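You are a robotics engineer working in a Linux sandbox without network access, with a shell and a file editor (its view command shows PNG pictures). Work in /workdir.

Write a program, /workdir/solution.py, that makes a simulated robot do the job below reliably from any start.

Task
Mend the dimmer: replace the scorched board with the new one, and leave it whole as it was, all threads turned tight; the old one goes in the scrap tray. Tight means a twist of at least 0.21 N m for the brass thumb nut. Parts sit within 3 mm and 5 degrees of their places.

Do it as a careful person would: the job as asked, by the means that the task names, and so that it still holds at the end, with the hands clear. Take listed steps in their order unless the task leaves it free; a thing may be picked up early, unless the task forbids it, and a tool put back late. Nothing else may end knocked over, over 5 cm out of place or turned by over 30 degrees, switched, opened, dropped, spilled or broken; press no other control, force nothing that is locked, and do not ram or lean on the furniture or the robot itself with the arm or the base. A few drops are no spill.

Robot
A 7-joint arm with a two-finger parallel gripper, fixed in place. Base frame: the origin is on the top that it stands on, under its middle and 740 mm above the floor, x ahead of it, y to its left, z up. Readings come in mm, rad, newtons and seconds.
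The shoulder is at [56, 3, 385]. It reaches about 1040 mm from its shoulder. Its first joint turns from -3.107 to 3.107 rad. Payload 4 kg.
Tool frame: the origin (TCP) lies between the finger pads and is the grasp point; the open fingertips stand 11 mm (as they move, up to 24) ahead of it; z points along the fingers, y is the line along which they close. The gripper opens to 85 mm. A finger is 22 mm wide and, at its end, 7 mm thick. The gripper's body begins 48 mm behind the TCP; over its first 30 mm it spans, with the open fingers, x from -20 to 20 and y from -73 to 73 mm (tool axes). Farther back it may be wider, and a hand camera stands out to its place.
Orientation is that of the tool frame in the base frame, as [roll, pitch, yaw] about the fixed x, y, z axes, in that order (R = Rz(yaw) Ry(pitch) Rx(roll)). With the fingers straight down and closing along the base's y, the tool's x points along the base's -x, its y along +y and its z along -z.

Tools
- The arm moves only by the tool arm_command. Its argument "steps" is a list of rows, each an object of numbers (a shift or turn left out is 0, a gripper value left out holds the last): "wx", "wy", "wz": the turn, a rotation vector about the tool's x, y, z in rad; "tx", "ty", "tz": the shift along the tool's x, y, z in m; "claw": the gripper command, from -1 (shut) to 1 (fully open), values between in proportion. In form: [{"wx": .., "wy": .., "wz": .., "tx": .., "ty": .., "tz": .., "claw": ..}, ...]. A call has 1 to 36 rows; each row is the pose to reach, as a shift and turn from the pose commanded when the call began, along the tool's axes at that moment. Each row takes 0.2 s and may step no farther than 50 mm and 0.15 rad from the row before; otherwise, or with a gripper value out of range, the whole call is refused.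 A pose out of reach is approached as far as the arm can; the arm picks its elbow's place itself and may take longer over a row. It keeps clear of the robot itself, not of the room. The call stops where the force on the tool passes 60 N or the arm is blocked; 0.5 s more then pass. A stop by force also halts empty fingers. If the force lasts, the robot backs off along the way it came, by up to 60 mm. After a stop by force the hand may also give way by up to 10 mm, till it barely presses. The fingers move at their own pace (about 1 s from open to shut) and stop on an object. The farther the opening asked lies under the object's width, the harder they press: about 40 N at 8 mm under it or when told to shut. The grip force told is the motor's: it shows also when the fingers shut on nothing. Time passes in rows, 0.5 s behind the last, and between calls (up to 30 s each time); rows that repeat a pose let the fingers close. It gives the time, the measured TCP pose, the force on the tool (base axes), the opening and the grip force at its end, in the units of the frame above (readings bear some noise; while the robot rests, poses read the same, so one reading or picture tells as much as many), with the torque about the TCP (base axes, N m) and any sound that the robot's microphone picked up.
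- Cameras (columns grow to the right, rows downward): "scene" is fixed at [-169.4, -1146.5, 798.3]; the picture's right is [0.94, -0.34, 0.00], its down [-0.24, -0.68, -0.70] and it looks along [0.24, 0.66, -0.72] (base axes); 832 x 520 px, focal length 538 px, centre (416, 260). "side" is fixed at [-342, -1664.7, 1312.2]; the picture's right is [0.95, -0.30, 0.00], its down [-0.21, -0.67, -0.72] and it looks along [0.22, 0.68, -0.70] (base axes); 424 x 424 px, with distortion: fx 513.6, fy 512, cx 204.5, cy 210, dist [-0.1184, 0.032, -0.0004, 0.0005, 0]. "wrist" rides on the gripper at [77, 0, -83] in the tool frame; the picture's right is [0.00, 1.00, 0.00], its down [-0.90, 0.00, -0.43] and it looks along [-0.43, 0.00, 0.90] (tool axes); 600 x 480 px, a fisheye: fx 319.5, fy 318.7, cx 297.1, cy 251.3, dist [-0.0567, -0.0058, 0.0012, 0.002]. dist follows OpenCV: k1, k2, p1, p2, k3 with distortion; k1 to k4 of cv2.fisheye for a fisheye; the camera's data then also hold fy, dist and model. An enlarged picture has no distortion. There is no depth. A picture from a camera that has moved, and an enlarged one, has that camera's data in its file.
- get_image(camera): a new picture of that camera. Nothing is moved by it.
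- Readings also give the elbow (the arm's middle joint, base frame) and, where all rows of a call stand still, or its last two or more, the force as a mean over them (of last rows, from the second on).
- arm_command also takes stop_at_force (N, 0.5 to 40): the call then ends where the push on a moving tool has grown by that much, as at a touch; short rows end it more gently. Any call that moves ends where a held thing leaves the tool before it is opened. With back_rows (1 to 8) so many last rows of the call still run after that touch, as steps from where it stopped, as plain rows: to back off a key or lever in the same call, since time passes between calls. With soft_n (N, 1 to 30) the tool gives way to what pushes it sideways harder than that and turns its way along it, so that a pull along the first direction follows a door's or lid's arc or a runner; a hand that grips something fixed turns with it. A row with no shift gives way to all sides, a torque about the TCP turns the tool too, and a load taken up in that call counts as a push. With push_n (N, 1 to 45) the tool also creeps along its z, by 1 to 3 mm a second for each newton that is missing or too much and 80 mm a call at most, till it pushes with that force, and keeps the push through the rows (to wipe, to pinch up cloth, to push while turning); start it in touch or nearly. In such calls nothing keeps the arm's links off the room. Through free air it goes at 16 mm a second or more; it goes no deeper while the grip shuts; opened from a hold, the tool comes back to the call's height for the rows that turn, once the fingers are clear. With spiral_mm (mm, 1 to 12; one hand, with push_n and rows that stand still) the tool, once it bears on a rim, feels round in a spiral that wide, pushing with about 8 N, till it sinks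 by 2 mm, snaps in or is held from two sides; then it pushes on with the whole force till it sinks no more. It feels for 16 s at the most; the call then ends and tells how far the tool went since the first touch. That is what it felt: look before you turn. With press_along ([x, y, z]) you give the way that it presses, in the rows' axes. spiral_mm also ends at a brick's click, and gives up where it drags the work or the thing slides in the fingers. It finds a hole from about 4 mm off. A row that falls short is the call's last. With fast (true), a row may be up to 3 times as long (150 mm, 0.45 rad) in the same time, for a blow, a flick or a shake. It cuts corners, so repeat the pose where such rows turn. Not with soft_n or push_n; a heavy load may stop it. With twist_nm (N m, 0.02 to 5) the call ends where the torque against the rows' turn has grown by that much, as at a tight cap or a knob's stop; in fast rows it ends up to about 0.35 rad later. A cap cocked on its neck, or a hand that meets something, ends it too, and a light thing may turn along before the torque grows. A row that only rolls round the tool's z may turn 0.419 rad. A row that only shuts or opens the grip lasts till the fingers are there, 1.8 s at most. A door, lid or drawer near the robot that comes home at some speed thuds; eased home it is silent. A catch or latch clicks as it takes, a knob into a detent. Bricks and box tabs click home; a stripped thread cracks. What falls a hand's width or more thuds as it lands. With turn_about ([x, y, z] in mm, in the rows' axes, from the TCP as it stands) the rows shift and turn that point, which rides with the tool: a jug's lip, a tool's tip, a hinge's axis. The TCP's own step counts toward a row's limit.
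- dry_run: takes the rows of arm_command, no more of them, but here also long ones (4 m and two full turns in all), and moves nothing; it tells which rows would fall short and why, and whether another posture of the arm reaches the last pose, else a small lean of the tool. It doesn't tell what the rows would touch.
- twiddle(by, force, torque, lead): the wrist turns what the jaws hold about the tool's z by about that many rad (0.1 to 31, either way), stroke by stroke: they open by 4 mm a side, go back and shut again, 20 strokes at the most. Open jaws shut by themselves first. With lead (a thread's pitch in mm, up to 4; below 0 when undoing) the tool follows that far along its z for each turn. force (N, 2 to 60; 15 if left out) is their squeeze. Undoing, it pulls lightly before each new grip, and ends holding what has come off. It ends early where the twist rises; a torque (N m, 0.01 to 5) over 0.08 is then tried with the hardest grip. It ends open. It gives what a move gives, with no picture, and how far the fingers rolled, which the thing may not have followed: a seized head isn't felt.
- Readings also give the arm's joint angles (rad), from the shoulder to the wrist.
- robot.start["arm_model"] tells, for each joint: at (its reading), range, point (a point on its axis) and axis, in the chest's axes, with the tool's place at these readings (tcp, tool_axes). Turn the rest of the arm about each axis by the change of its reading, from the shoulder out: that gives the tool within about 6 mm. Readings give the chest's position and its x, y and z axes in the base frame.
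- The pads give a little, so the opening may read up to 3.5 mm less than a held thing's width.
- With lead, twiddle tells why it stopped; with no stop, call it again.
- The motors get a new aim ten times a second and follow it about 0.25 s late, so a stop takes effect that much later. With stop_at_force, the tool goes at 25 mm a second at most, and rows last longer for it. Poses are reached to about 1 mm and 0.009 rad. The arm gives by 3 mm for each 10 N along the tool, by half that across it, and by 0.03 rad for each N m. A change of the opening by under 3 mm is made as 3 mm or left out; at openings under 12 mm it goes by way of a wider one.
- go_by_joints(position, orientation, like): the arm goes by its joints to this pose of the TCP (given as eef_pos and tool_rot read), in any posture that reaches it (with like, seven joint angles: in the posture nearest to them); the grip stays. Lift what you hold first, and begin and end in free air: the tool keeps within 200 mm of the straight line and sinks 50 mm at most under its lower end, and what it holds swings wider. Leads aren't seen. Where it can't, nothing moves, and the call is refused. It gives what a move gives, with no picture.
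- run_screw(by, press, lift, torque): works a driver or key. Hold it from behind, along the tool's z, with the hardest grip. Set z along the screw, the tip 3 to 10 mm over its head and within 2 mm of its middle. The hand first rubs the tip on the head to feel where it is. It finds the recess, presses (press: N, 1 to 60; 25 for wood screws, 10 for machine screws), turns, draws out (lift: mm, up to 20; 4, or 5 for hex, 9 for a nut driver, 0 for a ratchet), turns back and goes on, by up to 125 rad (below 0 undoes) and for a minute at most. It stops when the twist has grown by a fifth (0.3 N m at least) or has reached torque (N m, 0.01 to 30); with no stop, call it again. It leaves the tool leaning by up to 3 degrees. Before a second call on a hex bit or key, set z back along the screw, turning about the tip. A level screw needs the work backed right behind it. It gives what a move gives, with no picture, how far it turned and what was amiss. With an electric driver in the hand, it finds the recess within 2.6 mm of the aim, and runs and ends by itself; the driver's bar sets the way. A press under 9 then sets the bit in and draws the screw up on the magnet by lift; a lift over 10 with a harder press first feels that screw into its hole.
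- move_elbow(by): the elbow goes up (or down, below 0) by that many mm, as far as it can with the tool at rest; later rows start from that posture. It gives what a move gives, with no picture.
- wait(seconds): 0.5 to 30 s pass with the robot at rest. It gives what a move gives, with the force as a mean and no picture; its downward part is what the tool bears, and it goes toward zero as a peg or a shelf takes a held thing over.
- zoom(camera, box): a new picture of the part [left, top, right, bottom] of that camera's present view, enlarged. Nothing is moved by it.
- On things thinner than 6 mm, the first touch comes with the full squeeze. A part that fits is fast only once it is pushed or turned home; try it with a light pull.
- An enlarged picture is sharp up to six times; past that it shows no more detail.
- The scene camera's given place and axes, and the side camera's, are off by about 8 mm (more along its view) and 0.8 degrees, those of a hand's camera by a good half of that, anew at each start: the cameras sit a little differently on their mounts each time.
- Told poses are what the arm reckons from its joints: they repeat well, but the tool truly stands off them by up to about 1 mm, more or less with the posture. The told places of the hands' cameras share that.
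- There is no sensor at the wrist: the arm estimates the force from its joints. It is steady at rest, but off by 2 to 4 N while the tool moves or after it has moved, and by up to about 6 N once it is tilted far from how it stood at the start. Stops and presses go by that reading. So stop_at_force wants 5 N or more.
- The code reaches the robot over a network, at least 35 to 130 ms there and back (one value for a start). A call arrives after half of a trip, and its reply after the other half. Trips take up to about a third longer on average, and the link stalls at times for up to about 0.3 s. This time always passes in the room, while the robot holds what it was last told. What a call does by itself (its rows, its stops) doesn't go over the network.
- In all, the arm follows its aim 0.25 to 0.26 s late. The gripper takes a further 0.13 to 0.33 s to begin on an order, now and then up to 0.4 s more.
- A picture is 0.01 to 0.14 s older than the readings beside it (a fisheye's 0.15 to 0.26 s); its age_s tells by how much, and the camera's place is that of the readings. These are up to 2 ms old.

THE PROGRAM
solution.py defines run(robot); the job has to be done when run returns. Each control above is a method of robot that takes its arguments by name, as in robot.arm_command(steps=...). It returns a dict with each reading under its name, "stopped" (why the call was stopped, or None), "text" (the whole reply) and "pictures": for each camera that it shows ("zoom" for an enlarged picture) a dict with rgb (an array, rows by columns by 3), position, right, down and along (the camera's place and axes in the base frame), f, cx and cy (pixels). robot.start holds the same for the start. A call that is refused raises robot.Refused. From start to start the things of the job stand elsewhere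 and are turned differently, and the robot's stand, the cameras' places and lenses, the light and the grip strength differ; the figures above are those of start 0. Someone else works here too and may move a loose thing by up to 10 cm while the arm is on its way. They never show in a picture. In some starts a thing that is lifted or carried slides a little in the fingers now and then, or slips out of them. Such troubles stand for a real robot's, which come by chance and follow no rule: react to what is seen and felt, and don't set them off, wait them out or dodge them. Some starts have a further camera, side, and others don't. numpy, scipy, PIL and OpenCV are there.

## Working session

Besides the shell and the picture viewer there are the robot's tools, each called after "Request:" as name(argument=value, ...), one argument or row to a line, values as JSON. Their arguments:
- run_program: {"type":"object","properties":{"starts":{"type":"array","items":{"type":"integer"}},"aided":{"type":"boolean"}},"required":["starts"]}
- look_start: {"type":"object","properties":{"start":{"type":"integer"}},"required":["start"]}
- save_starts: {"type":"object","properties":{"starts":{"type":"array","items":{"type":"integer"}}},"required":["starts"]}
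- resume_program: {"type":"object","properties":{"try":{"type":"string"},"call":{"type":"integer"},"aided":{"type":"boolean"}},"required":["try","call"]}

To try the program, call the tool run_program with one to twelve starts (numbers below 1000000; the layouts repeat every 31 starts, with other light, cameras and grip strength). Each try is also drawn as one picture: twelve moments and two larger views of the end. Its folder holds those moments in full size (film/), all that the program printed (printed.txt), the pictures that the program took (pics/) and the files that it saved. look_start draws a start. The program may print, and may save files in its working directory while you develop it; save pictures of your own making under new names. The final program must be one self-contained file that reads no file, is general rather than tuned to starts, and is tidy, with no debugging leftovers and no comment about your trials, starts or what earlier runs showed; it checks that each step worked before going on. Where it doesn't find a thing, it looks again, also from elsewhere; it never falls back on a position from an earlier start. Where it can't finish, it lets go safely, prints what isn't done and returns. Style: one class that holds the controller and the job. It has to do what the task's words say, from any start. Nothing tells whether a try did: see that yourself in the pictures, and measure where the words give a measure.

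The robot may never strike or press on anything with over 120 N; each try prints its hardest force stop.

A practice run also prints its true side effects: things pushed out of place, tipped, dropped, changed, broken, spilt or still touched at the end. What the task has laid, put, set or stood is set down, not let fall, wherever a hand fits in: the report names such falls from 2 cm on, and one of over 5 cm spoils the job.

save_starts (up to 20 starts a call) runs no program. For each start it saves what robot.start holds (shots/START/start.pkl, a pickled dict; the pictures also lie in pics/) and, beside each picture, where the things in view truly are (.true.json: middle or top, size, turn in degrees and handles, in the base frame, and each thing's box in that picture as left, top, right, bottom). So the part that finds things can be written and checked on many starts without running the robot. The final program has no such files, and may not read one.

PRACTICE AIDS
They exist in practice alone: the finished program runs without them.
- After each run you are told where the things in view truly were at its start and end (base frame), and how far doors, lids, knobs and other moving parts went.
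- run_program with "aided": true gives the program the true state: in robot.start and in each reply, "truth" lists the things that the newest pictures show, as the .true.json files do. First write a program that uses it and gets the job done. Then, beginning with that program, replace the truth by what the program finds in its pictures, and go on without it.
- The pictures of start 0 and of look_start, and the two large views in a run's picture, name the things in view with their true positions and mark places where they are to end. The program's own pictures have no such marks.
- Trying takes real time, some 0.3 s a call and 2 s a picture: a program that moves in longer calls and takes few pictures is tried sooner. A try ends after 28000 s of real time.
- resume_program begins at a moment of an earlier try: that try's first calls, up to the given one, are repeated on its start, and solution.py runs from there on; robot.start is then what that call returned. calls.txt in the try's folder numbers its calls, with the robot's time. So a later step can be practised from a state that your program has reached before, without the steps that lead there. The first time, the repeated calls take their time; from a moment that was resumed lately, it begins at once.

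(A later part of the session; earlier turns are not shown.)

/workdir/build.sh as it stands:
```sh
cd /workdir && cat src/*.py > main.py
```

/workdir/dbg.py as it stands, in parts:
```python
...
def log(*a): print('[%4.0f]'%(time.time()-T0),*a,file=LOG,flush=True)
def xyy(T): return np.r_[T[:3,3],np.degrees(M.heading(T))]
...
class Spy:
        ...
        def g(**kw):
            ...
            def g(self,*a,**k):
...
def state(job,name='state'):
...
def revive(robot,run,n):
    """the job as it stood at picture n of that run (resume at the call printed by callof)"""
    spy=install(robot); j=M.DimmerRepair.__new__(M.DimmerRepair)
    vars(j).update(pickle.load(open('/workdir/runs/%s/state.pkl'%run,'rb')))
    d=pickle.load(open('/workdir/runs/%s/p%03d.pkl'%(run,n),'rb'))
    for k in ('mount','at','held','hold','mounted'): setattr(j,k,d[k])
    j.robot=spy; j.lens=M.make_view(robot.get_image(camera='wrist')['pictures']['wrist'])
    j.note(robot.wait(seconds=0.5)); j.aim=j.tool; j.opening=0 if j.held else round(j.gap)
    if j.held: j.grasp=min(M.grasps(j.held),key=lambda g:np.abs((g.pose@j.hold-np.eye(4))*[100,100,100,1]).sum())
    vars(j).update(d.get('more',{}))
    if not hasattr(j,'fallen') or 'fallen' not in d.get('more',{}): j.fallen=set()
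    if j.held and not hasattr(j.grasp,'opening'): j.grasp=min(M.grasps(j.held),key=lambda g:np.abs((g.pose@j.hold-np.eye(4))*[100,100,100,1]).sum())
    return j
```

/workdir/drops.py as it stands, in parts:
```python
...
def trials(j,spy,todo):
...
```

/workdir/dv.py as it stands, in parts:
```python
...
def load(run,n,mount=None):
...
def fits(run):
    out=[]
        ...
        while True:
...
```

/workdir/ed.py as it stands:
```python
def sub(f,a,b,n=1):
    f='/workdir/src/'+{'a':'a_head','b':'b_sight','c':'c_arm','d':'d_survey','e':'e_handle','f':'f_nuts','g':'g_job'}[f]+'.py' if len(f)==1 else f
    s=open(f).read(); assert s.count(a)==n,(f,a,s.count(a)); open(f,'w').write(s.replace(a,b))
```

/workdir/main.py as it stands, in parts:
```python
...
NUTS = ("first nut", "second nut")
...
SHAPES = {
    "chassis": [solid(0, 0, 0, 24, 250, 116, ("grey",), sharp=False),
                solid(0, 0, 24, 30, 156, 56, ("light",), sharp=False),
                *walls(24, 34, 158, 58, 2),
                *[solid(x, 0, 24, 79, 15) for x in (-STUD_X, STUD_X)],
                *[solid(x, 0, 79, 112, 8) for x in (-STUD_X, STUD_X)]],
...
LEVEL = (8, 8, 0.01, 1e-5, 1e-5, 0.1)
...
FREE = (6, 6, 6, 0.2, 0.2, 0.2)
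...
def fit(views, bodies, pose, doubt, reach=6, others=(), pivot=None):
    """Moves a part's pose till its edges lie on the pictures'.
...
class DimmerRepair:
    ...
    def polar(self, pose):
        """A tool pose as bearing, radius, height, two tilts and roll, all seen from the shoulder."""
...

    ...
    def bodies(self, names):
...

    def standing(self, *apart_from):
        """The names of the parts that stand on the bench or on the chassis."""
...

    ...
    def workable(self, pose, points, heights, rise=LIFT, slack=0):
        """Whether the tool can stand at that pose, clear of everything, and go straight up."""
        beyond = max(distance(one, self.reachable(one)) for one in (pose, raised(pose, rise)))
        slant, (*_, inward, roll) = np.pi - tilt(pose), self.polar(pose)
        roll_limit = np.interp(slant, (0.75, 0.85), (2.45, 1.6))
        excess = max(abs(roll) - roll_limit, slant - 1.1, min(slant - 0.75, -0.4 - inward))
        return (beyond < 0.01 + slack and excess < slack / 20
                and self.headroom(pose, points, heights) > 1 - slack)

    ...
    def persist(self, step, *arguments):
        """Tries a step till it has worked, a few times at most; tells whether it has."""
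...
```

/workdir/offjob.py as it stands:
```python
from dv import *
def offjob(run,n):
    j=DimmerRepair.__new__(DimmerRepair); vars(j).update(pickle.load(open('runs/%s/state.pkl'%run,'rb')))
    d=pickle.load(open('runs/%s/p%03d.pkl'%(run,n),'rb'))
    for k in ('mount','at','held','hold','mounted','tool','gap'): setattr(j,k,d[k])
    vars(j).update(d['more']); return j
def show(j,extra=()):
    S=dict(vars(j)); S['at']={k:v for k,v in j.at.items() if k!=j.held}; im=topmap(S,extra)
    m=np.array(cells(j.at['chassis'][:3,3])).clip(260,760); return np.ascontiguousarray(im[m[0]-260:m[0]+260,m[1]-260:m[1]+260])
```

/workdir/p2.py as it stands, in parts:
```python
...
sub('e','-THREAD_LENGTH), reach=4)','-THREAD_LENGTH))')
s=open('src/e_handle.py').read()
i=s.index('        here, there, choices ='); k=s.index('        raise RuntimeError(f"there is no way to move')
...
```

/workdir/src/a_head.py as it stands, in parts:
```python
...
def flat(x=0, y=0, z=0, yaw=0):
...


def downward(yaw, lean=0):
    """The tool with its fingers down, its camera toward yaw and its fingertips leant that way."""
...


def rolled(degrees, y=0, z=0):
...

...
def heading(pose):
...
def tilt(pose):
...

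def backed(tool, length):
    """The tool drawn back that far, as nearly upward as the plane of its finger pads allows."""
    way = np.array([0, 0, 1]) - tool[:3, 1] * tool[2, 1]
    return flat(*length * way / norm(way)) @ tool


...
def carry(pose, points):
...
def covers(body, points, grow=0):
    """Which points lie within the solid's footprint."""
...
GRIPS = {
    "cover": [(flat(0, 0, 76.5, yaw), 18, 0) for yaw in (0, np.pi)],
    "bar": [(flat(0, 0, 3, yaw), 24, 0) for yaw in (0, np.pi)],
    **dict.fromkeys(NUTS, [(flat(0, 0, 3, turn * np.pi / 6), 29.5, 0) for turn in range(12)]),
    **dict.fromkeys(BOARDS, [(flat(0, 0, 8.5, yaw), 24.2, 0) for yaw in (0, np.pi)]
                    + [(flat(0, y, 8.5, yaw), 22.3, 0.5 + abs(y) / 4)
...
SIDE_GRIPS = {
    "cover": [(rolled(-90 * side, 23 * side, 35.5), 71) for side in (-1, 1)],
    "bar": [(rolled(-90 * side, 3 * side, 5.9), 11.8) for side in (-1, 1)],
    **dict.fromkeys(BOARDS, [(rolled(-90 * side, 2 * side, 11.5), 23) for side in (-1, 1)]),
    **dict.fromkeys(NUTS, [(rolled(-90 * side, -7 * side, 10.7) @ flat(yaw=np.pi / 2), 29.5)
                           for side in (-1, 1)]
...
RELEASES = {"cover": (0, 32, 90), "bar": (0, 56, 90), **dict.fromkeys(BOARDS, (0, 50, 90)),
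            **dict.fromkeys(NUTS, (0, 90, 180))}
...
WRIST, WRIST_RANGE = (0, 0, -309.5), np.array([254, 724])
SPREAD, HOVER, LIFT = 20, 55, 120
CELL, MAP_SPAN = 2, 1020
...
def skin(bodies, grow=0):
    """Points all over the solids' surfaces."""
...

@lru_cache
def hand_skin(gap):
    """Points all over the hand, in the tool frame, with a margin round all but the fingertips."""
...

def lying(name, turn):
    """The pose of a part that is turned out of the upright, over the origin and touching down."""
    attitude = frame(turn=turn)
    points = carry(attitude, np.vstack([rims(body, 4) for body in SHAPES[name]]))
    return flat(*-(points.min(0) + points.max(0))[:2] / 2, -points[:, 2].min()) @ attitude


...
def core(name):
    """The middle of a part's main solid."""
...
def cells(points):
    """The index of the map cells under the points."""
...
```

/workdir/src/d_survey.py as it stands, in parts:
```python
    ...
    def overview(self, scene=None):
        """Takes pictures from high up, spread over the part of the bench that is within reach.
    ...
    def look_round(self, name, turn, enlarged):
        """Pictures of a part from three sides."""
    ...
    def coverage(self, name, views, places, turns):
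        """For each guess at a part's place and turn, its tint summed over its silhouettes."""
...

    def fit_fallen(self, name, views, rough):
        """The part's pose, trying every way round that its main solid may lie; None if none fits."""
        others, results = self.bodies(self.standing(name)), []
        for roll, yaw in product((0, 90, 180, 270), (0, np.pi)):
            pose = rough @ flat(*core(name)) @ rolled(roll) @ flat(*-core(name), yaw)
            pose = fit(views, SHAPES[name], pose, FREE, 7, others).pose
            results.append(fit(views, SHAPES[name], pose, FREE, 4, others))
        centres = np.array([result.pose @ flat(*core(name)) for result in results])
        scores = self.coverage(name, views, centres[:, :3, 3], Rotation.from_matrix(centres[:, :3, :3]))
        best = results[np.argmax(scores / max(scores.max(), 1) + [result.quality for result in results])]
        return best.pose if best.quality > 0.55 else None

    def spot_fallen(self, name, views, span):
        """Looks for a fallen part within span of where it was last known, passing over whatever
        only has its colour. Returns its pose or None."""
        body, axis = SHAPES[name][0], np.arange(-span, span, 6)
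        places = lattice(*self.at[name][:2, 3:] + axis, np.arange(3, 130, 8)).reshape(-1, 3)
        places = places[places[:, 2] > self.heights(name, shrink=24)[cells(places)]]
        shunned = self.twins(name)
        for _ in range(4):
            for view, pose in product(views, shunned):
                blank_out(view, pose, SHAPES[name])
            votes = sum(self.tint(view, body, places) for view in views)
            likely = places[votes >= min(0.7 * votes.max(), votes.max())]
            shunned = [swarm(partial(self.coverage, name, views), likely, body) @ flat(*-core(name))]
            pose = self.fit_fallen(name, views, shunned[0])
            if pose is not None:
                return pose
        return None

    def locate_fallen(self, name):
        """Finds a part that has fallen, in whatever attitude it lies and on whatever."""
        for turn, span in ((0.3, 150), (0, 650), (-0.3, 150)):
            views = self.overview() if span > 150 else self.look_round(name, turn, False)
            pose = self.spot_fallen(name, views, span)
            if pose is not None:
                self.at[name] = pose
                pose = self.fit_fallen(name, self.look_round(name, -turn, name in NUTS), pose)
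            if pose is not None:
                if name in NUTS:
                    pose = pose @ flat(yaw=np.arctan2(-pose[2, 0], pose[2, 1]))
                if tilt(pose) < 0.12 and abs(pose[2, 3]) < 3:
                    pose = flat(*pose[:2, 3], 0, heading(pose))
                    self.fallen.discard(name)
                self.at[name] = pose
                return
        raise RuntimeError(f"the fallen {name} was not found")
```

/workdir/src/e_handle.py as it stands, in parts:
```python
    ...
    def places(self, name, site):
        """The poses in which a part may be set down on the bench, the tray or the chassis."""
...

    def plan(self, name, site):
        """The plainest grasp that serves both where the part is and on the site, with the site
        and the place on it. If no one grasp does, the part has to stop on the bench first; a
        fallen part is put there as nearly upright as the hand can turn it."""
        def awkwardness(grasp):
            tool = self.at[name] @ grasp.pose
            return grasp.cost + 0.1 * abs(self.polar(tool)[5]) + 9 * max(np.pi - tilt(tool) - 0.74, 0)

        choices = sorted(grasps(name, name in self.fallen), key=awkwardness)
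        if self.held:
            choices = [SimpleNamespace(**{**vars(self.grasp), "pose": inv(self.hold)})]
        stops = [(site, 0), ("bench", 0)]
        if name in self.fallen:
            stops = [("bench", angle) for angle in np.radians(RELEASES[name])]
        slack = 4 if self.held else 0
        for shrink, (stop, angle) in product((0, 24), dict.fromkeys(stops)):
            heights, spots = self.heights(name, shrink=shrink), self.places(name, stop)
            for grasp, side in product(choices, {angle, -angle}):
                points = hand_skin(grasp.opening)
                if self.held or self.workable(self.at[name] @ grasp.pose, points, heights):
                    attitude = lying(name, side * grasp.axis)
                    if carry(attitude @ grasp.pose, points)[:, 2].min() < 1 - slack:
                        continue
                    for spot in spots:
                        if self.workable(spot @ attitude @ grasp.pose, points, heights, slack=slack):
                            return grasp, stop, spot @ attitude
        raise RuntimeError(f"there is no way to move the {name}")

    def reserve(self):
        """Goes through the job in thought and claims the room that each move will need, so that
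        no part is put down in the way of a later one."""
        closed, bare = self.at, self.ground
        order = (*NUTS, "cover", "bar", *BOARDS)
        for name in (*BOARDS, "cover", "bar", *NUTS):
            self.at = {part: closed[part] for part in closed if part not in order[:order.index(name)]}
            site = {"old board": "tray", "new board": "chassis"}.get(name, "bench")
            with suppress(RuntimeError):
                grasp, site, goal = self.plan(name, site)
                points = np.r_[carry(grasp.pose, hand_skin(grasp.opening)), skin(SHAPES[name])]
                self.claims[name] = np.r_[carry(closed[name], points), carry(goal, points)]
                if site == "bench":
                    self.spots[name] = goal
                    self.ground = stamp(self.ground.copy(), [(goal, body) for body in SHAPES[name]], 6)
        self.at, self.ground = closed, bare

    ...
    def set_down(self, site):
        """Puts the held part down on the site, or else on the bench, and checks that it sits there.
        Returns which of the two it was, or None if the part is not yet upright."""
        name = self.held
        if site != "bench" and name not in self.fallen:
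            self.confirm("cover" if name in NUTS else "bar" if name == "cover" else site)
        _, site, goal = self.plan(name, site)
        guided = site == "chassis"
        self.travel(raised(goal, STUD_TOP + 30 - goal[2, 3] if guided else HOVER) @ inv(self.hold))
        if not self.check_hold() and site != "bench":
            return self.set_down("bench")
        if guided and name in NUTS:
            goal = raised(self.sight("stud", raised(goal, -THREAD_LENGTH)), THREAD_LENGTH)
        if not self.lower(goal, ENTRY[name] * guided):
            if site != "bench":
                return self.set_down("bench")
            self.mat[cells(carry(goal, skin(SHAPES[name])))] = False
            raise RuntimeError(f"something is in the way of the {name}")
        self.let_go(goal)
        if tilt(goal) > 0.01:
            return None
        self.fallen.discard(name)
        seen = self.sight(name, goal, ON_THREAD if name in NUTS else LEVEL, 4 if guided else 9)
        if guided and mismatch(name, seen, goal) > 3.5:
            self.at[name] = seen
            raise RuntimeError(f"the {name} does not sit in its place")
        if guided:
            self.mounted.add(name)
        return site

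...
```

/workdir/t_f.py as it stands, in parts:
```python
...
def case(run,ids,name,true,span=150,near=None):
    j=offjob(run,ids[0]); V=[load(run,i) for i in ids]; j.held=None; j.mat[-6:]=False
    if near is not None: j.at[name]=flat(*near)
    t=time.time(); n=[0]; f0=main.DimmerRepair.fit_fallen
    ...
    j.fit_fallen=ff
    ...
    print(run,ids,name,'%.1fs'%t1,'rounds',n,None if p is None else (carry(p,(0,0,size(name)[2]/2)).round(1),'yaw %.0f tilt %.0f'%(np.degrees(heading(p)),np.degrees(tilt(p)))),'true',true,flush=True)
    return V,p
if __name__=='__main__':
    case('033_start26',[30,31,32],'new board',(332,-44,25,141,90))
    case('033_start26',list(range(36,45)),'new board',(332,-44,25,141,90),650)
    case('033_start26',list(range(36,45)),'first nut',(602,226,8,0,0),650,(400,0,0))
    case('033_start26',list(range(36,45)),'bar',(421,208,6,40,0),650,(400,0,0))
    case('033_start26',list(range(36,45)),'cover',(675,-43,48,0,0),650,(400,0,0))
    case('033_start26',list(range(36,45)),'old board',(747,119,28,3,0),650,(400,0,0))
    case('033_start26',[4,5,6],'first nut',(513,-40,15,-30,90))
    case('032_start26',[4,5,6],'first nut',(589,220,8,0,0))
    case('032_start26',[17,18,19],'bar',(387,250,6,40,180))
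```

```bash
cd /workdir && python - <<'E'
from ed import sub
s=open('src/d_survey.py').read()
a=s.index('    def fit_fallen'); b=s.index('    def spot_fallen'); c=s.index('    def locate_fallen')
new='''    def fit_fallen(self, name, views, rough):
        """The part's pose, or None if none fits. It is tried every way round that its main solid
        may lie, both flat on the bench and loose; only a nut can be righted from its back."""
        centre, others, results = rough @ flat(*core(name)), self.bodies(self.standing(name)), []
        centre = spun_level(centre) if name in NUTS else centre
        for roll, yaw in product((0, 90, 180, 270), (0, np.pi)):
            resting = flat(yaw=heading(centre) + yaw) @ lying(name, (np.radians(roll), 0, 0))
            resting[:2, 3] += (centre[:3, 3] - carry(resting, core(name)))[:2]
            loose = centre @ rolled(roll) @ flat(*-core(name), yaw)
            for pose, doubt, bonus in ((resting, LEVEL, 0.15), (loose, FREE, 0)):
                if name in NUTS or tilt(pose) < 2.3:
                    pose = fit(views, SHAPES[name], pose, doubt, 9, others).pose
                    result = fit(views, SHAPES[name], pose, doubt, 4, others)
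                    results.append((result.pose, result.quality, bonus))
        poses, qualities, bonuses = map(np.array, zip(*results))
        scores = self.coverage(name, views, poses[:, :3] @ (*core(name), 1),
                               Rotation.from_matrix(poses[:, :3, :3]))
        best = np.argmax(scores / max(scores.max(), 1) + qualities + bonuses)
        if qualities[best] < 0.55:
            return None
        return spun_level(poses[best]) if name in NUTS else poses[best]

'''
loc='''    def locate_fallen(self, name):
        """Finds a part that has fallen, in whatever attitude it lies and on whatever."""
        for turn, span in ((0.3, 150), (0, 650), (-0.3, 150)):
            views = self.overview() if span > 150 else self.look_round(name, turn, False)
            pose = self.spot_fallen(name, views, span)
            if pose is not None:
                self.at[name] = pose
                pose = self.fit_fallen(name, self.look_round(name, -turn, name in NUTS), pose)
            if pose is not None:
                self.at[name] = pose
                if tilt(pose) < 0.01 and abs(pose[2, 3]) < 1:
                    self.fallen.discard(name)
                return
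        raise RuntimeError(f"the fallen {name} was not found")
'''
open('src/d_survey.py','w').write(s[:a]+new+s[b:c]+loc)
sub('a','''def backed(''','''def spun_level(pose):
    """The pose turned about its own z till its x is level."""
    return pose @ flat(yaw=np.arctan2(-pose[2, 0], pose[2, 1]))


def backed(''')
s=open('t_f.py').read()
s=s[:s.index("if __name__")]+'''if __name__=='__main__':
    case('029_start17',[87,90,95],'cover',(0,0,0))
    case('030_start24',[87,90,93],'bar',(0,0,0))
    case('033_start26',[30,31,32],'new board',(332,-44,25,141,90))
    case('033_start26',list(range(36,45)),'cover',(675,-43,48,0,0),650,(400,0,0))
    case('033_start26',[4,5,6],'first nut',(513,-40,15,-30,90))
    case('032_start26',[4,5,6],'first nut',(589,220,8,0,0))
    case('032_start26',[17,18,19],'bar',(387,250,6,40,180))
'''
s=s.replace("    return V,p","    print('      truth',[(t['centre'],t['yaw'],t['tilt']) for t in V[0].d['truth'] or [] if name.split()[-1] in t['name']])\n    return V,p")
open('t_f.py','w').write(s)
E
sh build.sh; python t_f.py
```

```text
   cand [600.  -0.  45.] 60 5s
029_start17 [87, 90, 95] cover 15.0s rounds [1] (array([586. ,  -1.3,  51.6]), 'yaw 92 tilt 64') true (0, 0, 0)
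      truth [([587.0, -1.0, 58.0], 92.0, 67)]
   cand [298. 320.   5.] 73 1s
030_start24 [87, 90, 93] bar 11.6s rounds [1] (array([297.5, 319.2,  12. ]), 'yaw 1 tilt 90') true (0, 0, 0)
      truth [([299.0, 319.0, 12.0], 1.0, 90)]
   cand [346. -29.  23.] 88 3s
033_start26 [30, 31, 32] new board 20.3s rounds [1] (array([332.1, -45.2,  25.1]), 'yaw 141 tilt 90') true (332, -44, 25, 141, 90)
      truth [([332.0, -44.0, 25.0], 141.0, 90), ([747.0, 119.0, 28.0], 3.0, 0)]
   cand [676. -46.  46.] 13 14s
033_start26 [36, 37, 38, 39, 40, 41, 42, 43, 44] cover 49.0s rounds [1] (array([676. , -44.9,  47.5]), 'yaw 180 tilt 0') true (675, -43, 48, 0, 0)
      truth [([675.0, -43.0, 48.0], 0.0, 0)]
   cand [458.   2.  24.] 121 1s
   cand [513. -43.  15.] 99 7s
033_start26 [4, 5, 6] first nut 13.5s rounds [2] (array([513.7, -41.8,  14.3]), 'yaw -30 tilt 90') true (513, -40, 15, -30, 90)
      truth [([513.0, -40.0, 15.0], -30.0, 90), ([313.0, 244.0, 8.0], -64.0, 0)]
   cand [590. 219.  12.] 165 1s
032_start26 [4, 5, 6] first nut 7.4s rounds [1] (array([590.1, 218.6,   8. ]), 'yaw 108 tilt 0') true (589, 220, 8, 0, 0)
      truth [([589.0, 220.0, 8.0], 136.0, 0), ([313.0, 244.0, 8.0], -64.0, 0)]
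   cand [386. 248.   9.] 4 2s
032_start26 [17, 18, 19] bar 10.8s rounds [1] (array([388.1, 249.4,   5.9]), 'yaw -140 tilt 0') true (387, 250, 6, 40, 180)
      truth [([387.0, 250.0, 6.0], 40.0, 180)]
```

```bash
cd /workdir && cat > solution.py <<'E'
import sys; sys.path.insert(0,'/workdir')
import dbg, drops
def run(robot):
    j=dbg.revive(robot,'031_start26',50)
    drops.trials(j,j.robot,[('new board',88,2),('cover',60,2),('bar',70,2)])
E
cat > lf.sh <<'E'
grep -v '^ *miss' runs/$1/log.txt | grep -v ' fit p' | grep -v '  #.*arm_com [1-6] ' | cut -c1-${2:-200}
E
python - <<'E'
import pickle
for run,rng in (('029_start17',range(82,88)),('030_start24',range(80,86)),('031_start28',range(95,115))):
    for n in rng:
        try: d=pickle.load(open('/workdir/runs/%s/p%03d.pkl'%(run,n),'rb')); print(run,n,d['call'],d['held'],d['gap'],end=' | ')
        except FileNotFoundError: break
    print()
E
```

```text
029_start17 82 369 None 38.0 | 029_start17 83 378 cover 18.0 | 029_start17 84 382 cover 18.0 | 029_start17 85 388 None 50.0 | 029_start17 86 391 None 50.0 | 029_start17 87 392 None 50.0 | 
030_start24 80 373 None 43.9 | 030_start24 81 377 None 43.9 | 030_start24 82 386 bar 23.9 | 030_start24 83 392 None 50.4 | 030_start24 84 393 None 50.4 | 030_start24 85 394 None 50.4 | 
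031_start28 95 475 None 49.7 | 031_start28 96 487 second nut 30.0 | 031_start28 97 494 None 49.7 | 031_start28 98 495 None 49.7 | 031_start28 99 496 None 49.7 | 031_start28 100 500 None 49.7 | 031_start28 101 509 second nut 29.5 | 031_start28 102 512 second nut 29.5 | 031_start28 103 515 second nut 29.5 | 031_start28 104 516 second nut 29.5 | 031_start28 105 524 second nut 29.5 | 031_start28 106 529 None 49.7 | 031_start28 107 534 None 49.7 | 031_start28 108 538 None 49.7 | 031_start28 109 544 second nut 29.5 | 031_start28 110 547 second nut 29.5 | 031_start28 111 551 second nut 29.5 | 031_start28 112 554 second nut 29.5 | 031_start28 113 555 second nut 29.5 | 031_start28 114 560 second nut 29.3 | 
```

Request:
resume_program(
  try="031_start26",
  call=248,
  aided=true,
)

```text
start 26: the program ran to its end; ended at 987 s after 258 calls; force stops 0; side effects: none; picture: runs/034_start26/film.png
truly, at the start (base frame, mm): dimmer chassis middle [459.0, 83.0, 57.0], turned 47.0 degrees; new board middle [234.0, 157.0, 24.0], turned 123.0 degrees; vented cover middle [459.0, 83.0, 72.0], turned 47.0 degrees; brass thumb nut middle [395.0, 15.0, 103.0], turned 47.0 degrees; brass thumb nut middle [523.0, 152.0, 103.0], turned 47.0 degrees; scrap top [747.0, 119.0, 4.0], turned 3.0 degrees; scrap tray middle [747.0, 119.0, 13.0], turned 3.0 degrees
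truly, at the end (base frame, mm): dimmer chassis middle [459.0, 83.0, 57.0], turned 47.0 degrees; new board middle [226.0, 208.0, 24.0], turned 120.0 degrees; orange retaining bar middle [336.0, -37.0, 6.0], turned -29.0 degrees; vented cover middle [675.0, -44.0, 48.0], turned 0.0 degrees; brass thumb nut middle [602.0, 227.0, 8.0], turned 125.0 degrees; brass thumb nut middle [313.0, 244.0, 8.0], turned -64.0 degrees; scorched board middle [747.0, 119.0, 28.0], turned 3.0 degrees; scrap top [747.0, 119.0, 4.0], turned 3.0 degrees
('new board', 88, 2) True 77
('cover', 60, 2) True 192
Trouble: there is no way to move the bar.
Trouble: there is no way to move the bar.
Trouble: there is no way to move the bar.
Trouble: there is no way to move the bar.
Trouble: there is no way to move the bar.
Trouble: there is no way to move the bar.
('bar', 70, 2) False 256
```

```bash
cd /workdir && sh lf.sh 034_start26 190 | grep -vE 'arm_com (7|17|12|20)  t.*gap (5[0-9]|6[0-9]|8[0-9]|4[0-9])' | head -110
```

```text
[   3] DROP new board 88 2 None
[   3] locate new board
[   5]   #1 arm_com 14  t 481.6 [220.1, 176.4, 215.9] F [0.6, 0.6, 0.0] gap 44.1 0.1 q [ 0.25  0.27 -0.68  2.4   0.32  0.56  0.98] 
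[   8] pick new board
[  12]   #5 arm_com 18  t 489.7 [251.7, 167.7, 87.5] F [1.0, -0.8, -1.3] gap 44.1 0.0 q [ 0.56  1.01 -0.15  1.79  0.07  1.08 -0.15] 
[  29]   #20 arm_com 20  t 507.9 [315.5, -17.4, 173.1] F [-0.6, 0.8, 0.3] gap 21.8 36.7 q [-1.44  0.84 -0.85  2.44 -0.15  0.31  1.75] 
[  34] back_off
[  35]   #26 arm_com 9 {'stop_at_force': 25} t 517.2 [326.7, -51.1, 137.9] F [-0.8, 0.2, 1.5] gap 57.3 0.1 q [-1.66  1.11 -0.84  2.47  0.04  0.1   1.89] 
[  35] locate new board
[  35] locate_fallen new board
[  36]   #27 move_el 0 {'by': 120} t 520.3 [326.8, -51.0, 137.6] F [0.6, 1.0, 2.6] gap 57.3 0.0 q [-1.58  1.04 -0.72  2.47 -0.91  0.16  2.85] ['out of reach, approached as far as the arm can
[  83]   #38 arm_com 16  t 564.5 [313.6, -67.2, 247.6] F [0.4, 0.5, -0.3] gap 57.3 0.0 q [ 0.31  0.24  0.46  2.23  0.09  0.81 -2.22] 
[ 110] FOUND new board [331.31 -46.41  25.1 ] yaw 141 tilt 90 | truth ([331.0, -45.0, 25.0], 141.0, 90)
[ 110] pick new board
[ 118]   #48 arm_com 14  t 599.2 [325.2, -53.5, 90.3] F [-2.1, 2.6, 3.4] gap 42.1 0.1 q [-1.62  1.25 -0.68  2.41 -0.85  0.08  2.95] 
[ 128] set_down bench
[ 132]   #63 move_el 0 {'by': 120} t 617.5 [324.8, -55.6, 35.6] F [0.1, 1.4, 3.2] gap 21.8 37.0 q [-1.63  1.42 -0.64  2.34 -0.87  0.01  3.08] ['out of reach, approached as far as the arm can
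[ 136]   #64 arm_com 20  t 622.4 [282.3, 156.3, 197.1] F [1.4, -2.0, -2.5] gap 21.8 37.2 q [ 0.21  0.65 -0.16  1.95 -0.2   1.08  0.43] 
[ 137]   #65 arm_com 9  t 624.8 [234.1, 212.4, 87.9] F [1.1, -0.1, -1.8] gap 21.8 36.8 q [ 0.68  1.01 -0.07  1.74 -0.1   1.11 -0.14] 
[ 142]   #68 arm_com 10 {'stop_at_force': 9} t 629.1 [236.5, 214.2, 37.9] F [1.2, -0.3, -1.5] gap 21.8 36.7 q [ 0.69  1.13 -0.06  1.69 -0.1   1.05 -0.14] 
[ 146]   #73 arm_com 8 {'stop_at_force': 5} t 633.9 [236.2, 213.7, 35.8] F [0.9, 0.6, -1.2] gap 21.8 36.8 q [ 0.68  1.14 -0.07  1.69 -0.09  1.04 -0.13] ["stopped in row 5: the force on the t
[ 146] lowered new board 0 True gap 1.0 [225. 207.   0. 120.]
[ 149] FOUND new board [225.   207.    23.75] yaw 120 tilt 0 | truth ([226.0, 208.0, 24.0], 120.0, 0)
[ 149] DROP cover 60 2 None
[ 149] locate cover
[ 153]   #79 arm_com 19  t 647.2 [699.3, -46.7, 263.3] F [-0.5, 0.5, -1.2] gap 42.1 0.1 q [-0.01  0.92  0.18  0.88 -0.14  1.36  0.14] 
[ 155] pick cover
[ 168]   #97 arm_com 15  t 667.1 [675.3, -98.6, 128.8] F [-1.3, 1.0, -1.4] gap 17.9 37.1 q [-0.58  1.56 -0.29  0.38 -0.6   1.76  0.55] 
[ 171] back_off
[ 172]   #102 arm_com 9 {'stop_at_force': 25} t 674.7 [673.8, -119.0, 141.9] F [-0.1, 1.4, 1.0] gap 53.4 0.1 q [-0.59  1.6  -0.29  0.24 -0.6   1.86  0.5 ] 
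[ 172] locate cover
[ 172] locate_fallen cover
[ 226] FOUND cover [674.79 -88.02  42.99] yaw 180 tilt 90 | truth ([674.0, -86.0, 43.0], 0.0, 90)
[ 226] pick cover
[ 241] set_down bench
[ 244]   #137 arm_com 14  t 758.0 [656.7, -4.7, 132.7] F [1.7, -0.2, -4.0] gap 71.4 36.4 q [ 0.57  1.32  0.42  0.96  0.52  1.35 -0.61] 
[ 249]   #140 arm_com 11 {'stop_at_force': 9} t 762.1 [656.2, -5.3, 81.2] F [3.8, 0.1, -3.8] gap 71.4 36.9 q [ 0.56  1.42  0.41  0.91  0.51  1.33 -0.65] 
[ 251]   #142 arm_com 8 {'stop_at_force': 5} t 764.9 [656.5, -4.0, 77.6] F [4.3, -0.9, -3.4] gap 71.4 36.2 q [ 0.56  1.43  0.41  0.9   0.51  1.33 -0.65] ["stopped in row 7: the force on the 
[ 251] lowered cover 0 True gap 0.0 [657.   -26.19  22.79 180.  ]
[ 252] locate cover
[ 252] locate_fallen cover
[ 259]   #149 arm_com 18  t 778.1 [669.6, -74.3, 365.5] F [-0.2, 0.6, 0.5] gap 85.0 0.0 q [-0.19  0.64 -0.04  1.11 -0.06  1.22  0.43] 
[ 296]   #156 arm_com 16  t 809.7 [650.3, -25.1, 357.6] F [-0.6, 0.4, 0.2] gap 85.0 0.0 q [ 0.22  0.87  0.56  0.75 -0.25  1.7  -2.06] 
[ 317] FOUND cover [656.51 -16.24  47.49] yaw -0 tilt 0 | truth ([656.0, -15.0, 48.0], 0.0, 0)
[ 317] pick cover
[ 326]   #166 arm_com 19  t 838.8 [656.1, -16.6, 154.6] F [0.1, 1.1, 0.1] gap 37.4 0.1 q [-0.02  0.93  0.02  1.23 -0.02  0.99  0.04] 
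[ 337] set_down bench
[ 345]   #183 arm_com 11 {'stop_at_force': 9} t 856.9 [675.3, -44.0, 103.9] F [0.1, -0.1, -2.5] gap 17.9 36.8 q [-0.07  1.04  0.02  1.15 -0.02  0.96  0.07] 
[ 350]   #188 arm_com 9 {'stop_at_force': 5} t 862.0 [675.8, -45.1, 100.0] F [-0.5, -1.0, -2.1] gap 17.9 37.0 q [-0.07  1.04  0.02  1.16 -0.02  0.94  0.08] ["stopped in row 6: the force on t
[ 350] lowered cover 0 True gap 0.1 [675. -45.   0.   0.]
[ 353] FOUND cover [675.  -45.   47.5] yaw 0 tilt 0 | truth ([675.0, -44.0, 48.0], 0.0, 0)
[ 353] DROP bar 70 2 None
[ 353] locate bar
[ 356]   #193 arm_com 15  t 869.3 [443.3, 224.7, 180.0] F [0.6, 0.4, -1.2] gap 38.2 0.0 q [ 0.42  0.62 -0.15  1.82  0.14  0.71  0.04] 
[ 358] pick bar
[ 374]   #209 arm_com 20  t 889.4 [351.0, 12.1, 148.2] F [-0.5, 1.5, 1.2] gap 24.2 37.0 q [-1.24  1.   -0.78  2.27 -0.19  0.42  0.77] 
[ 376]   #210 arm_com 8  t 891.5 [324.4, -61.2, 101.7] F [-1.5, 2.0, 3.3] gap 24.2 36.8 q [-1.73  1.46 -0.66  2.08 -0.19  0.66  0.95] 
[ 379] back_off
[ 381]   #215 arm_com 9 {'stop_at_force': 25} t 899.0 [300.9, -101.6, 119.7] F [-0.9, 2.3, 2.0] gap 58.9 0.0 q [-1.78  1.37 -0.64  2.01 -0.18  0.83  0.95] 
[ 381] locate bar
[ 381] locate_fallen bar
[ 382]   #216 move_el 0 {'by': 120} t 901.2 [300.6, -101.6, 119.1] F [-1.5, 2.6, 2.7] gap 58.9 0.0 q [-1.36  1.2  -0.07  2.03 -0.76  1.11  1.58] ['out of reach, approached as far as the arm 
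[ 383]   #217 arm_com 15  t 904.9 [391.4, -63.4, 258.0] F [0.1, 0.7, -0.6] gap 58.9 0.1 q [ 0.01  0.28  0.26  2.09 -0.1   0.79 -0.11] 
[ 413]   #227 arm_com 16  t 933.7 [331.7, -44.0, 264.7] F [-0.9, 1.7, -1.0] gap 58.9 0.0 q [ 0.32  0.24  0.38  2.15  0.09  0.9  -2.33] 
[ 434] FOUND bar [337.13 -37.75   5.89] yaw 151 tilt 0 | truth ([336.0, -37.0, 6.0], -29.0, 0)
[ 434] back_off
[ 440]   #236 arm_com 9 {'stop_at_force': 25} t 956.4 [344.8, 21.8, 297.7] F [0.6, 1.0, -1.6] gap 58.9 0.1 q [-0.3   0.12 -0.41  2.14  0.07  0.9   1.32] 
[ 440] locate bar
[ 445] back_off
[ 447]   #240 arm_com 9 {'stop_at_force': 25} t 965.3 [360.7, -50.8, 219.3] F [-0.2, 1.0, -1.7] gap 58.9 0.0 q [-0.23  0.31 -0.07  2.22  0.04  0.62 -0.39] 
[ 447] locate bar
[ 450] back_off
[ 452]   #244 arm_com 9 {'stop_at_force': 25} t 970.7 [360.7, -50.5, 219.2] F [0.1, 0.8, -1.1] gap 58.9 0.0 q [-0.26  0.31 -0.12  2.22  0.07  0.62 -0.42] 
[ 452] locate bar
[ 455] back_off
[ 457]   #248 arm_com 9 {'stop_at_force': 25} t 976.1 [360.9, -51.0, 219.6] F [0.7, 0.9, -1.4] gap 58.9 0.0 q [-0.26  0.31 -0.11  2.22  0.07  0.62 -0.41] 
[ 457] locate bar
[ 460] back_off
[ 462]   #252 arm_com 9 {'stop_at_force': 25} t 981.5 [360.9, -51.4, 219.0] F [1.5, 0.5, -0.2] gap 58.9 0.0 q [-0.26  0.31 -0.11  2.22  0.06  0.61 -0.41] 
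[ 462] locate bar
[ 466] back_off
[ 468]   #256 arm_com 9 {'stop_at_force': 25} t 986.8 [361.3, -51.3, 218.9] F [0.5, 1.8, -1.7] gap 58.9 0.0 q [-0.25  0.31 -0.1   2.22  0.06  0.61 -0.41] 
[ 468] FOUND bar [337.15 -38.57   5.89] yaw 151 tilt 0 | truth ([336.0, -37.0, 6.0], -29.0, 0)
```

View /workdir/runs/034_start26/film.png

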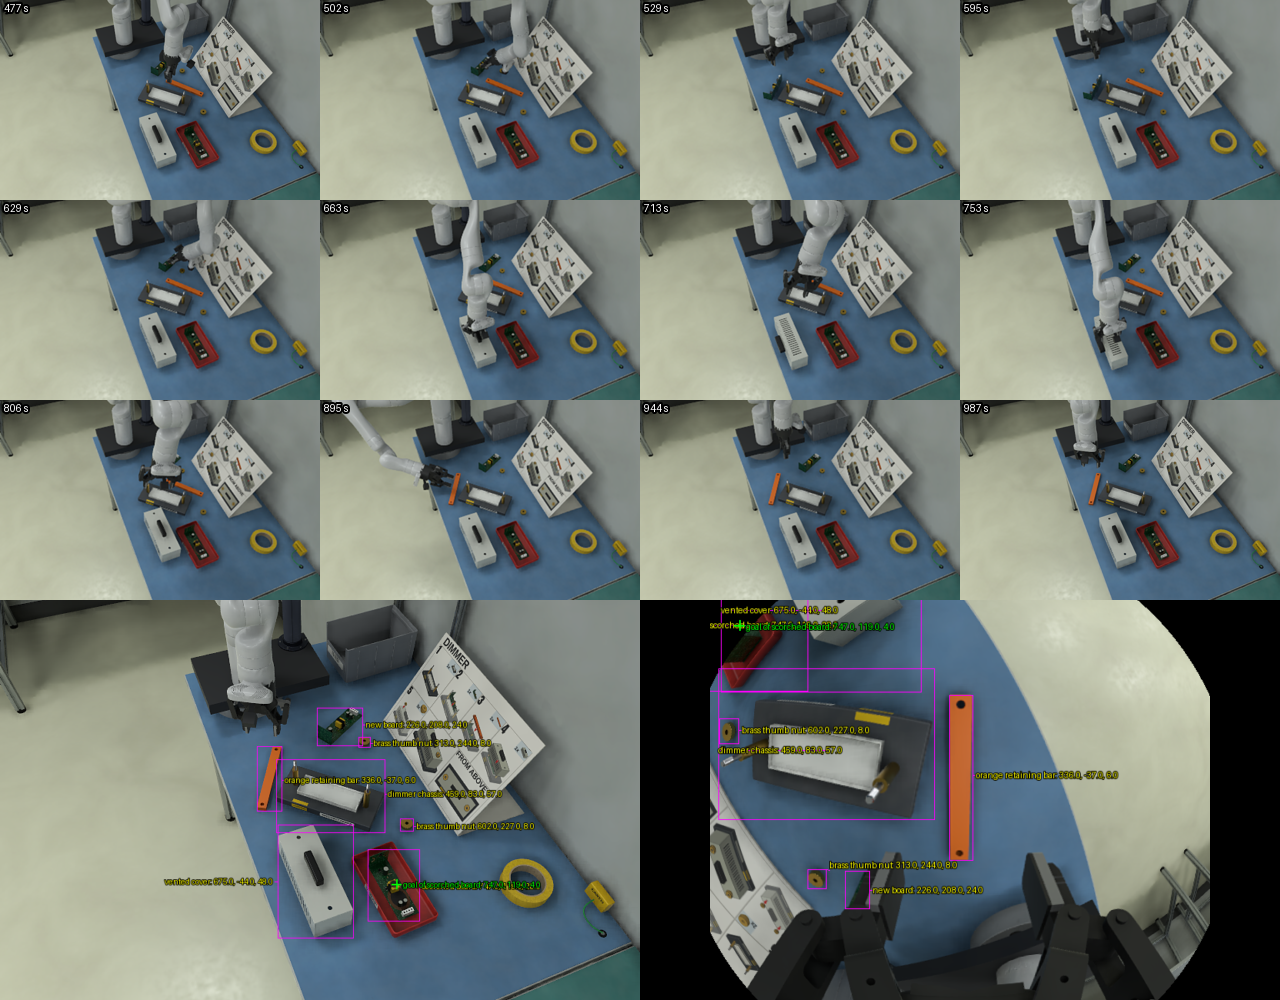

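```bash
cd /workdir && python - <<'E'
from ed import sub
s=open('src/a_head.py').read()
a=s.index('@lru_cache\ndef grasps'); b=s.index('def lying')
new='''def makeshift_grips(name):
    """Grips for a part that lies on its side or hard by something else, each with the spread."""
    grips = GRIPS[name] + [(tips @ flat(yaw=yaw), width, 0)
                           for tips, width in SIDE_GRIPS[name] for yaw in (0, np.pi)]
    shifts = (0, -45, 45, -80, 80) if name == "bar" else (0,)
    return [(flat(x) @ tips, width, cost + abs(x) / 30 + (SPREAD - spread) / 6, spread)
            for (tips, width, cost), x, spread in product(grips, shifts, (SPREAD, 8))]


@lru_cache
def grasps(name, makeshift=False):
    """The ways to hold a part, each with the tool's pose in the part's frame and the axis about
    which the hand can turn the part over."""
    grips = makeshift_grips(name) if makeshift else [(*grip, SPREAD) for grip in GRIPS[name]]
    leans, result = np.radians(np.arange(-56 if makeshift else -42, 43, 7)), []
    for (tips, width, cost, spread), lean in product(grips, leans):
        pads = tips @ flat(z=7 * np.cos(lean) + 11 * abs(np.sin(lean)))
        pose, opening = pads @ downward(0, lean) @ flat(z=-16.5), min(width + spread, 85)
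        points = carry(pose, hand_skin(opening))
        if not any(covers(body, points[(body.bottom < points[:, 2]) & (points[:, 2] < body.top + 1)], 3).any()
                   for body in SHAPES[name] if body.top > body.bottom):
            result.append(SimpleNamespace(
                pose=pose, width=width, opening=opening, yaw=heading(tips), cost=cost + 4 * abs(lean),
                axis=tips[:3, 1] if name in NUTS else np.array([1, 0, 0]), makeshift=makeshift))
    return sorted(result, key=lambda grasp: grasp.cost)


'''
open('src/a_head.py','w').write(s[:a]+new+s[b:])
s=open('src/e_handle.py').read()
a=s.index('    def plan('); b=s.index('    def reserve')
new='''    def open_grasps(self, name, makeshift, heights):
        """The grasps that the hand can take a part with where it is, the plainest first."""
        def awkwardness(grasp):
            tool = self.at[name] @ grasp.pose
            return grasp.cost + 0.1 * abs(self.polar(tool)[5]) + 9 * max(np.pi - tilt(tool) - 0.74, 0)

        if self.held:
            present = SimpleNamespace(**{**vars(self.grasp), "pose": inv(self.hold)})
            return [present] if makeshift or not present.makeshift else []
        return (grasp for grasp in sorted(grasps(name, makeshift), key=awkwardness)
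                if self.workable(self.at[name] @ grasp.pose, hand_skin(grasp.opening), heights))

    def plan(self, name, site):
        """A grasp that serves both where the part is and on the site, with the site and the place
        on it. If no one grasp does, the part has to stop on the bench first; a fallen part is put
        there as nearly upright as the hand can turn it."""
        plain = product([False], (0, 24), dict.fromkeys((site, "bench")), [0])
        angles = np.radians(RELEASES[name] if name in self.fallen else [0])
        options = [*([] if name in self.fallen else plain), *product([True], (0, 24), ["bench"], angles)]
        slack = 4 if self.held else 0
        for makeshift, shrink, stop, angle in options:
            heights, spots = self.heights(name, shrink=shrink), self.places(name, stop)
            for grasp in self.open_grasps(name, makeshift, heights):
                points = hand_skin(grasp.opening)
                for attitude in (lying(name, side * grasp.axis) for side in {angle, -angle}):
                    tool = attitude @ grasp.pose
                    if carry(tool, points)[:, 2].min() < 1 - slack or np.pi - tilt(tool) > SLANT + slack / 20:
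                        continue
                    for spot in spots:
                        if self.workable(spot @ tool, points, heights, slack=slack):
                            return grasp, stop, spot @ attitude
        raise RuntimeError(f"there is no way to move the {name}")

'''
open('src/e_handle.py','w').write(s[:a]+new+s[b:])
sub('c','slant - 1.1,','slant - SLANT,')
sub('a','SPREAD, HOVER, LIFT = 20, 55, 120','SPREAD, HOVER, LIFT, SLANT = 20, 55, 120, 1.1')
sub('e','if site != "bench" and name not in self.fallen:','if site != "bench" and not self.grasp.makeshift:')
s=open('dbg.py').read()
s=s.replace("not hasattr(j.grasp,'opening')","not hasattr(j.grasp,'makeshift')")
s+='''def finish(j,names):
    for n in names:
        if not j.persist(j.put_on,n): print('FAILED at',n); break
    else: print('finished')
    state(j)
'''
open('dbg.py','w').write(s)
E
sh build.sh; cat > t_p.py <<'E'
from offjob import *
import time,glob
j=offjob('034_start26',len(glob.glob('runs/034_start26/p*.pkl'))); j.fallen=set()
t=time.time(); g,stop,goal=j.plan('bar','chassis'); print(stop,xyy(goal),g.pose[:3,3],g.opening,g.makeshift,180-np.degrees(tilt(j.at['bar']@g.pose)),time.time()-t)
for n in ('cover','bar','new board','first nut'): print(n,len(grasps(n)),len(grasps(n,True)))
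# random fallen poses: how often is there a plan?
rng=np.random.default_rng(0)
for run,pic in (('031_start26',50),('031_start8',50),('031_start19',50)):
  j=offjob(run,pic); j.held=None
  for name,roll in (('first nut',0),('first nut',180),('first nut',90),('bar',0),('bar',90),('new board',0),('new board',90),('cover',0),('cover',90)):
    keep=j.at[name]; H=j.heights(name); res=[]; T=0
    while len(res)<12:
        p=flat(*(j.at['chassis'][:2,3]+rng.uniform(-250,250,2)),0,rng.uniform(-3.14,3.14))@lying(name,(np.radians(roll),0,0))
        pts=carry(p,skin(SHAPES[name]))
        if H[cells(pts)].max()>0 or not j.bench[cells(pts)].all(): continue
        j.at[name]=p; j.fallen={name} if roll else set(); t=time.time()
        try: g,stop,goal=j.plan(name,'bench'); res.append('%s%.0f'%('m' if g.makeshift else '',np.degrees(tilt(goal))))
        except RuntimeError: res.append('--')
        T=max(T,time.time()-t)
    j.at[name]=keep; print(run,name,roll,' '.join(res),'max %.1fs'%T,flush=True)
E
timeout 550 python t_p.py
```

```text
bench [387. 207.   0.  80.] [42.99 -0.   27.67] 44 True 6.999996556124756 1.1055543422698975
cover 26 122
bar 26 750
new board 104 348
first nut 156 840
031_start26 first nut 0 0 0 0 0 0 0 0 0 0 0 0 0 max 0.4s
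031_start26 first nut 180 m180 m180 m180 m90 m90 m180 -- m90 m180 m90 m180 -- max 3.6s
031_start26 first nut 90 m90 m90 m90 m90 m0 -- m90 m90 m90 m0 m90 m90 max 2.8s
031_start26 bar 0 0 0 0 0 m0 0 0 0 0 0 0 0 max 0.5s
031_start26 bar 90 m56 m56 m56 m56 m56 m56 m56 m56 m56 m56 m56 m56 max 1.0s
031_start26 new board 0 0 0 0 0 0 0 0 0 0 0 0 0 max 0.1s
031_start26 new board 90 m50 m50 m0 m50 m50 m50 m50 m50 m50 m50 m0 m50 max 0.6s
031_start26 cover 0 0 0 0 0 0 0 0 0 0 0 0 0 max 0.1s
031_start26 cover 90 m32 m32 m32 m32 m32 m32 m32 m32 m32 m32 m32 m32 max 0.4s
031_start8 first nut 0 0 0 0 0 0 0 0 0 0 -- 0 0 max 1.2s
031_start8 first nut 180 m90 m90 m90 m180 m90 m90 m180 m90 m90 m180 m180 m90 max 2.2s
031_start8 first nut 90 m90 -- m0 -- m90 -- m90 -- m90 m90 m90 -- max 3.1s
031_start8 bar 0 0 0 0 0 0 -- 0 m0 -- -- 0 0 max 1.1s
031_start8 bar 90 m56 m56 -- m56 m56 -- m56 m56 m56 m56 -- m56 max 3.1s
031_start8 new board 0 0 0 -- 0 0 0 0 0 0 0 0 0 max 0.8s
031_start8 new board 90 m50 m50 m50 m50 m50 -- m50 m50 m50 -- m50 m0 max 1.5s
031_start8 cover 0 0 0 0 0 0 0 0 0 0 -- 0 0 max 0.4s
031_start8 cover 90 m90 -- m90 m90 m90 -- -- m90 -- -- m90 -- max 0.8s
031_start19 first nut 0 0 0 0 0 0 0 0 0 -- 0 0 0 max 1.3s
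031_start19 first nut 180 m90 m90 m90 m180 m180 m90 m90 m90 m180 m90 m90 m180 max 1.9s
031_start19 first nut 90 m90 m0 m90 -- -- m90 m90 -- m90 m90 m90 m90 max 2.9s
031_start19 bar 0 0 m0 0 0 0 0 0 0 0 0 0 0 max 1.0s
031_start19 bar 90 m56 m56 m56 m56 m56 m56 m56 m56 m56 m56 m56 m56 max 1.0s
031_start19 new board 0 0 0 0 0 0 0 0 0 0 0 0 0 max 0.1s
031_start19 new board 90 m0 m50 m50 m90 m50 -- m50 m50 m50 m50 -- m50 max 1.7s
031_start19 cover 0 0 0 0 0 0 0 0 0 0 0 0 0 max 0.1s
031_start19 cover 90 m32 m32 m32 m32 m32 m32 m32 m32 m32 m32 m32 m32 max 0.3s
```

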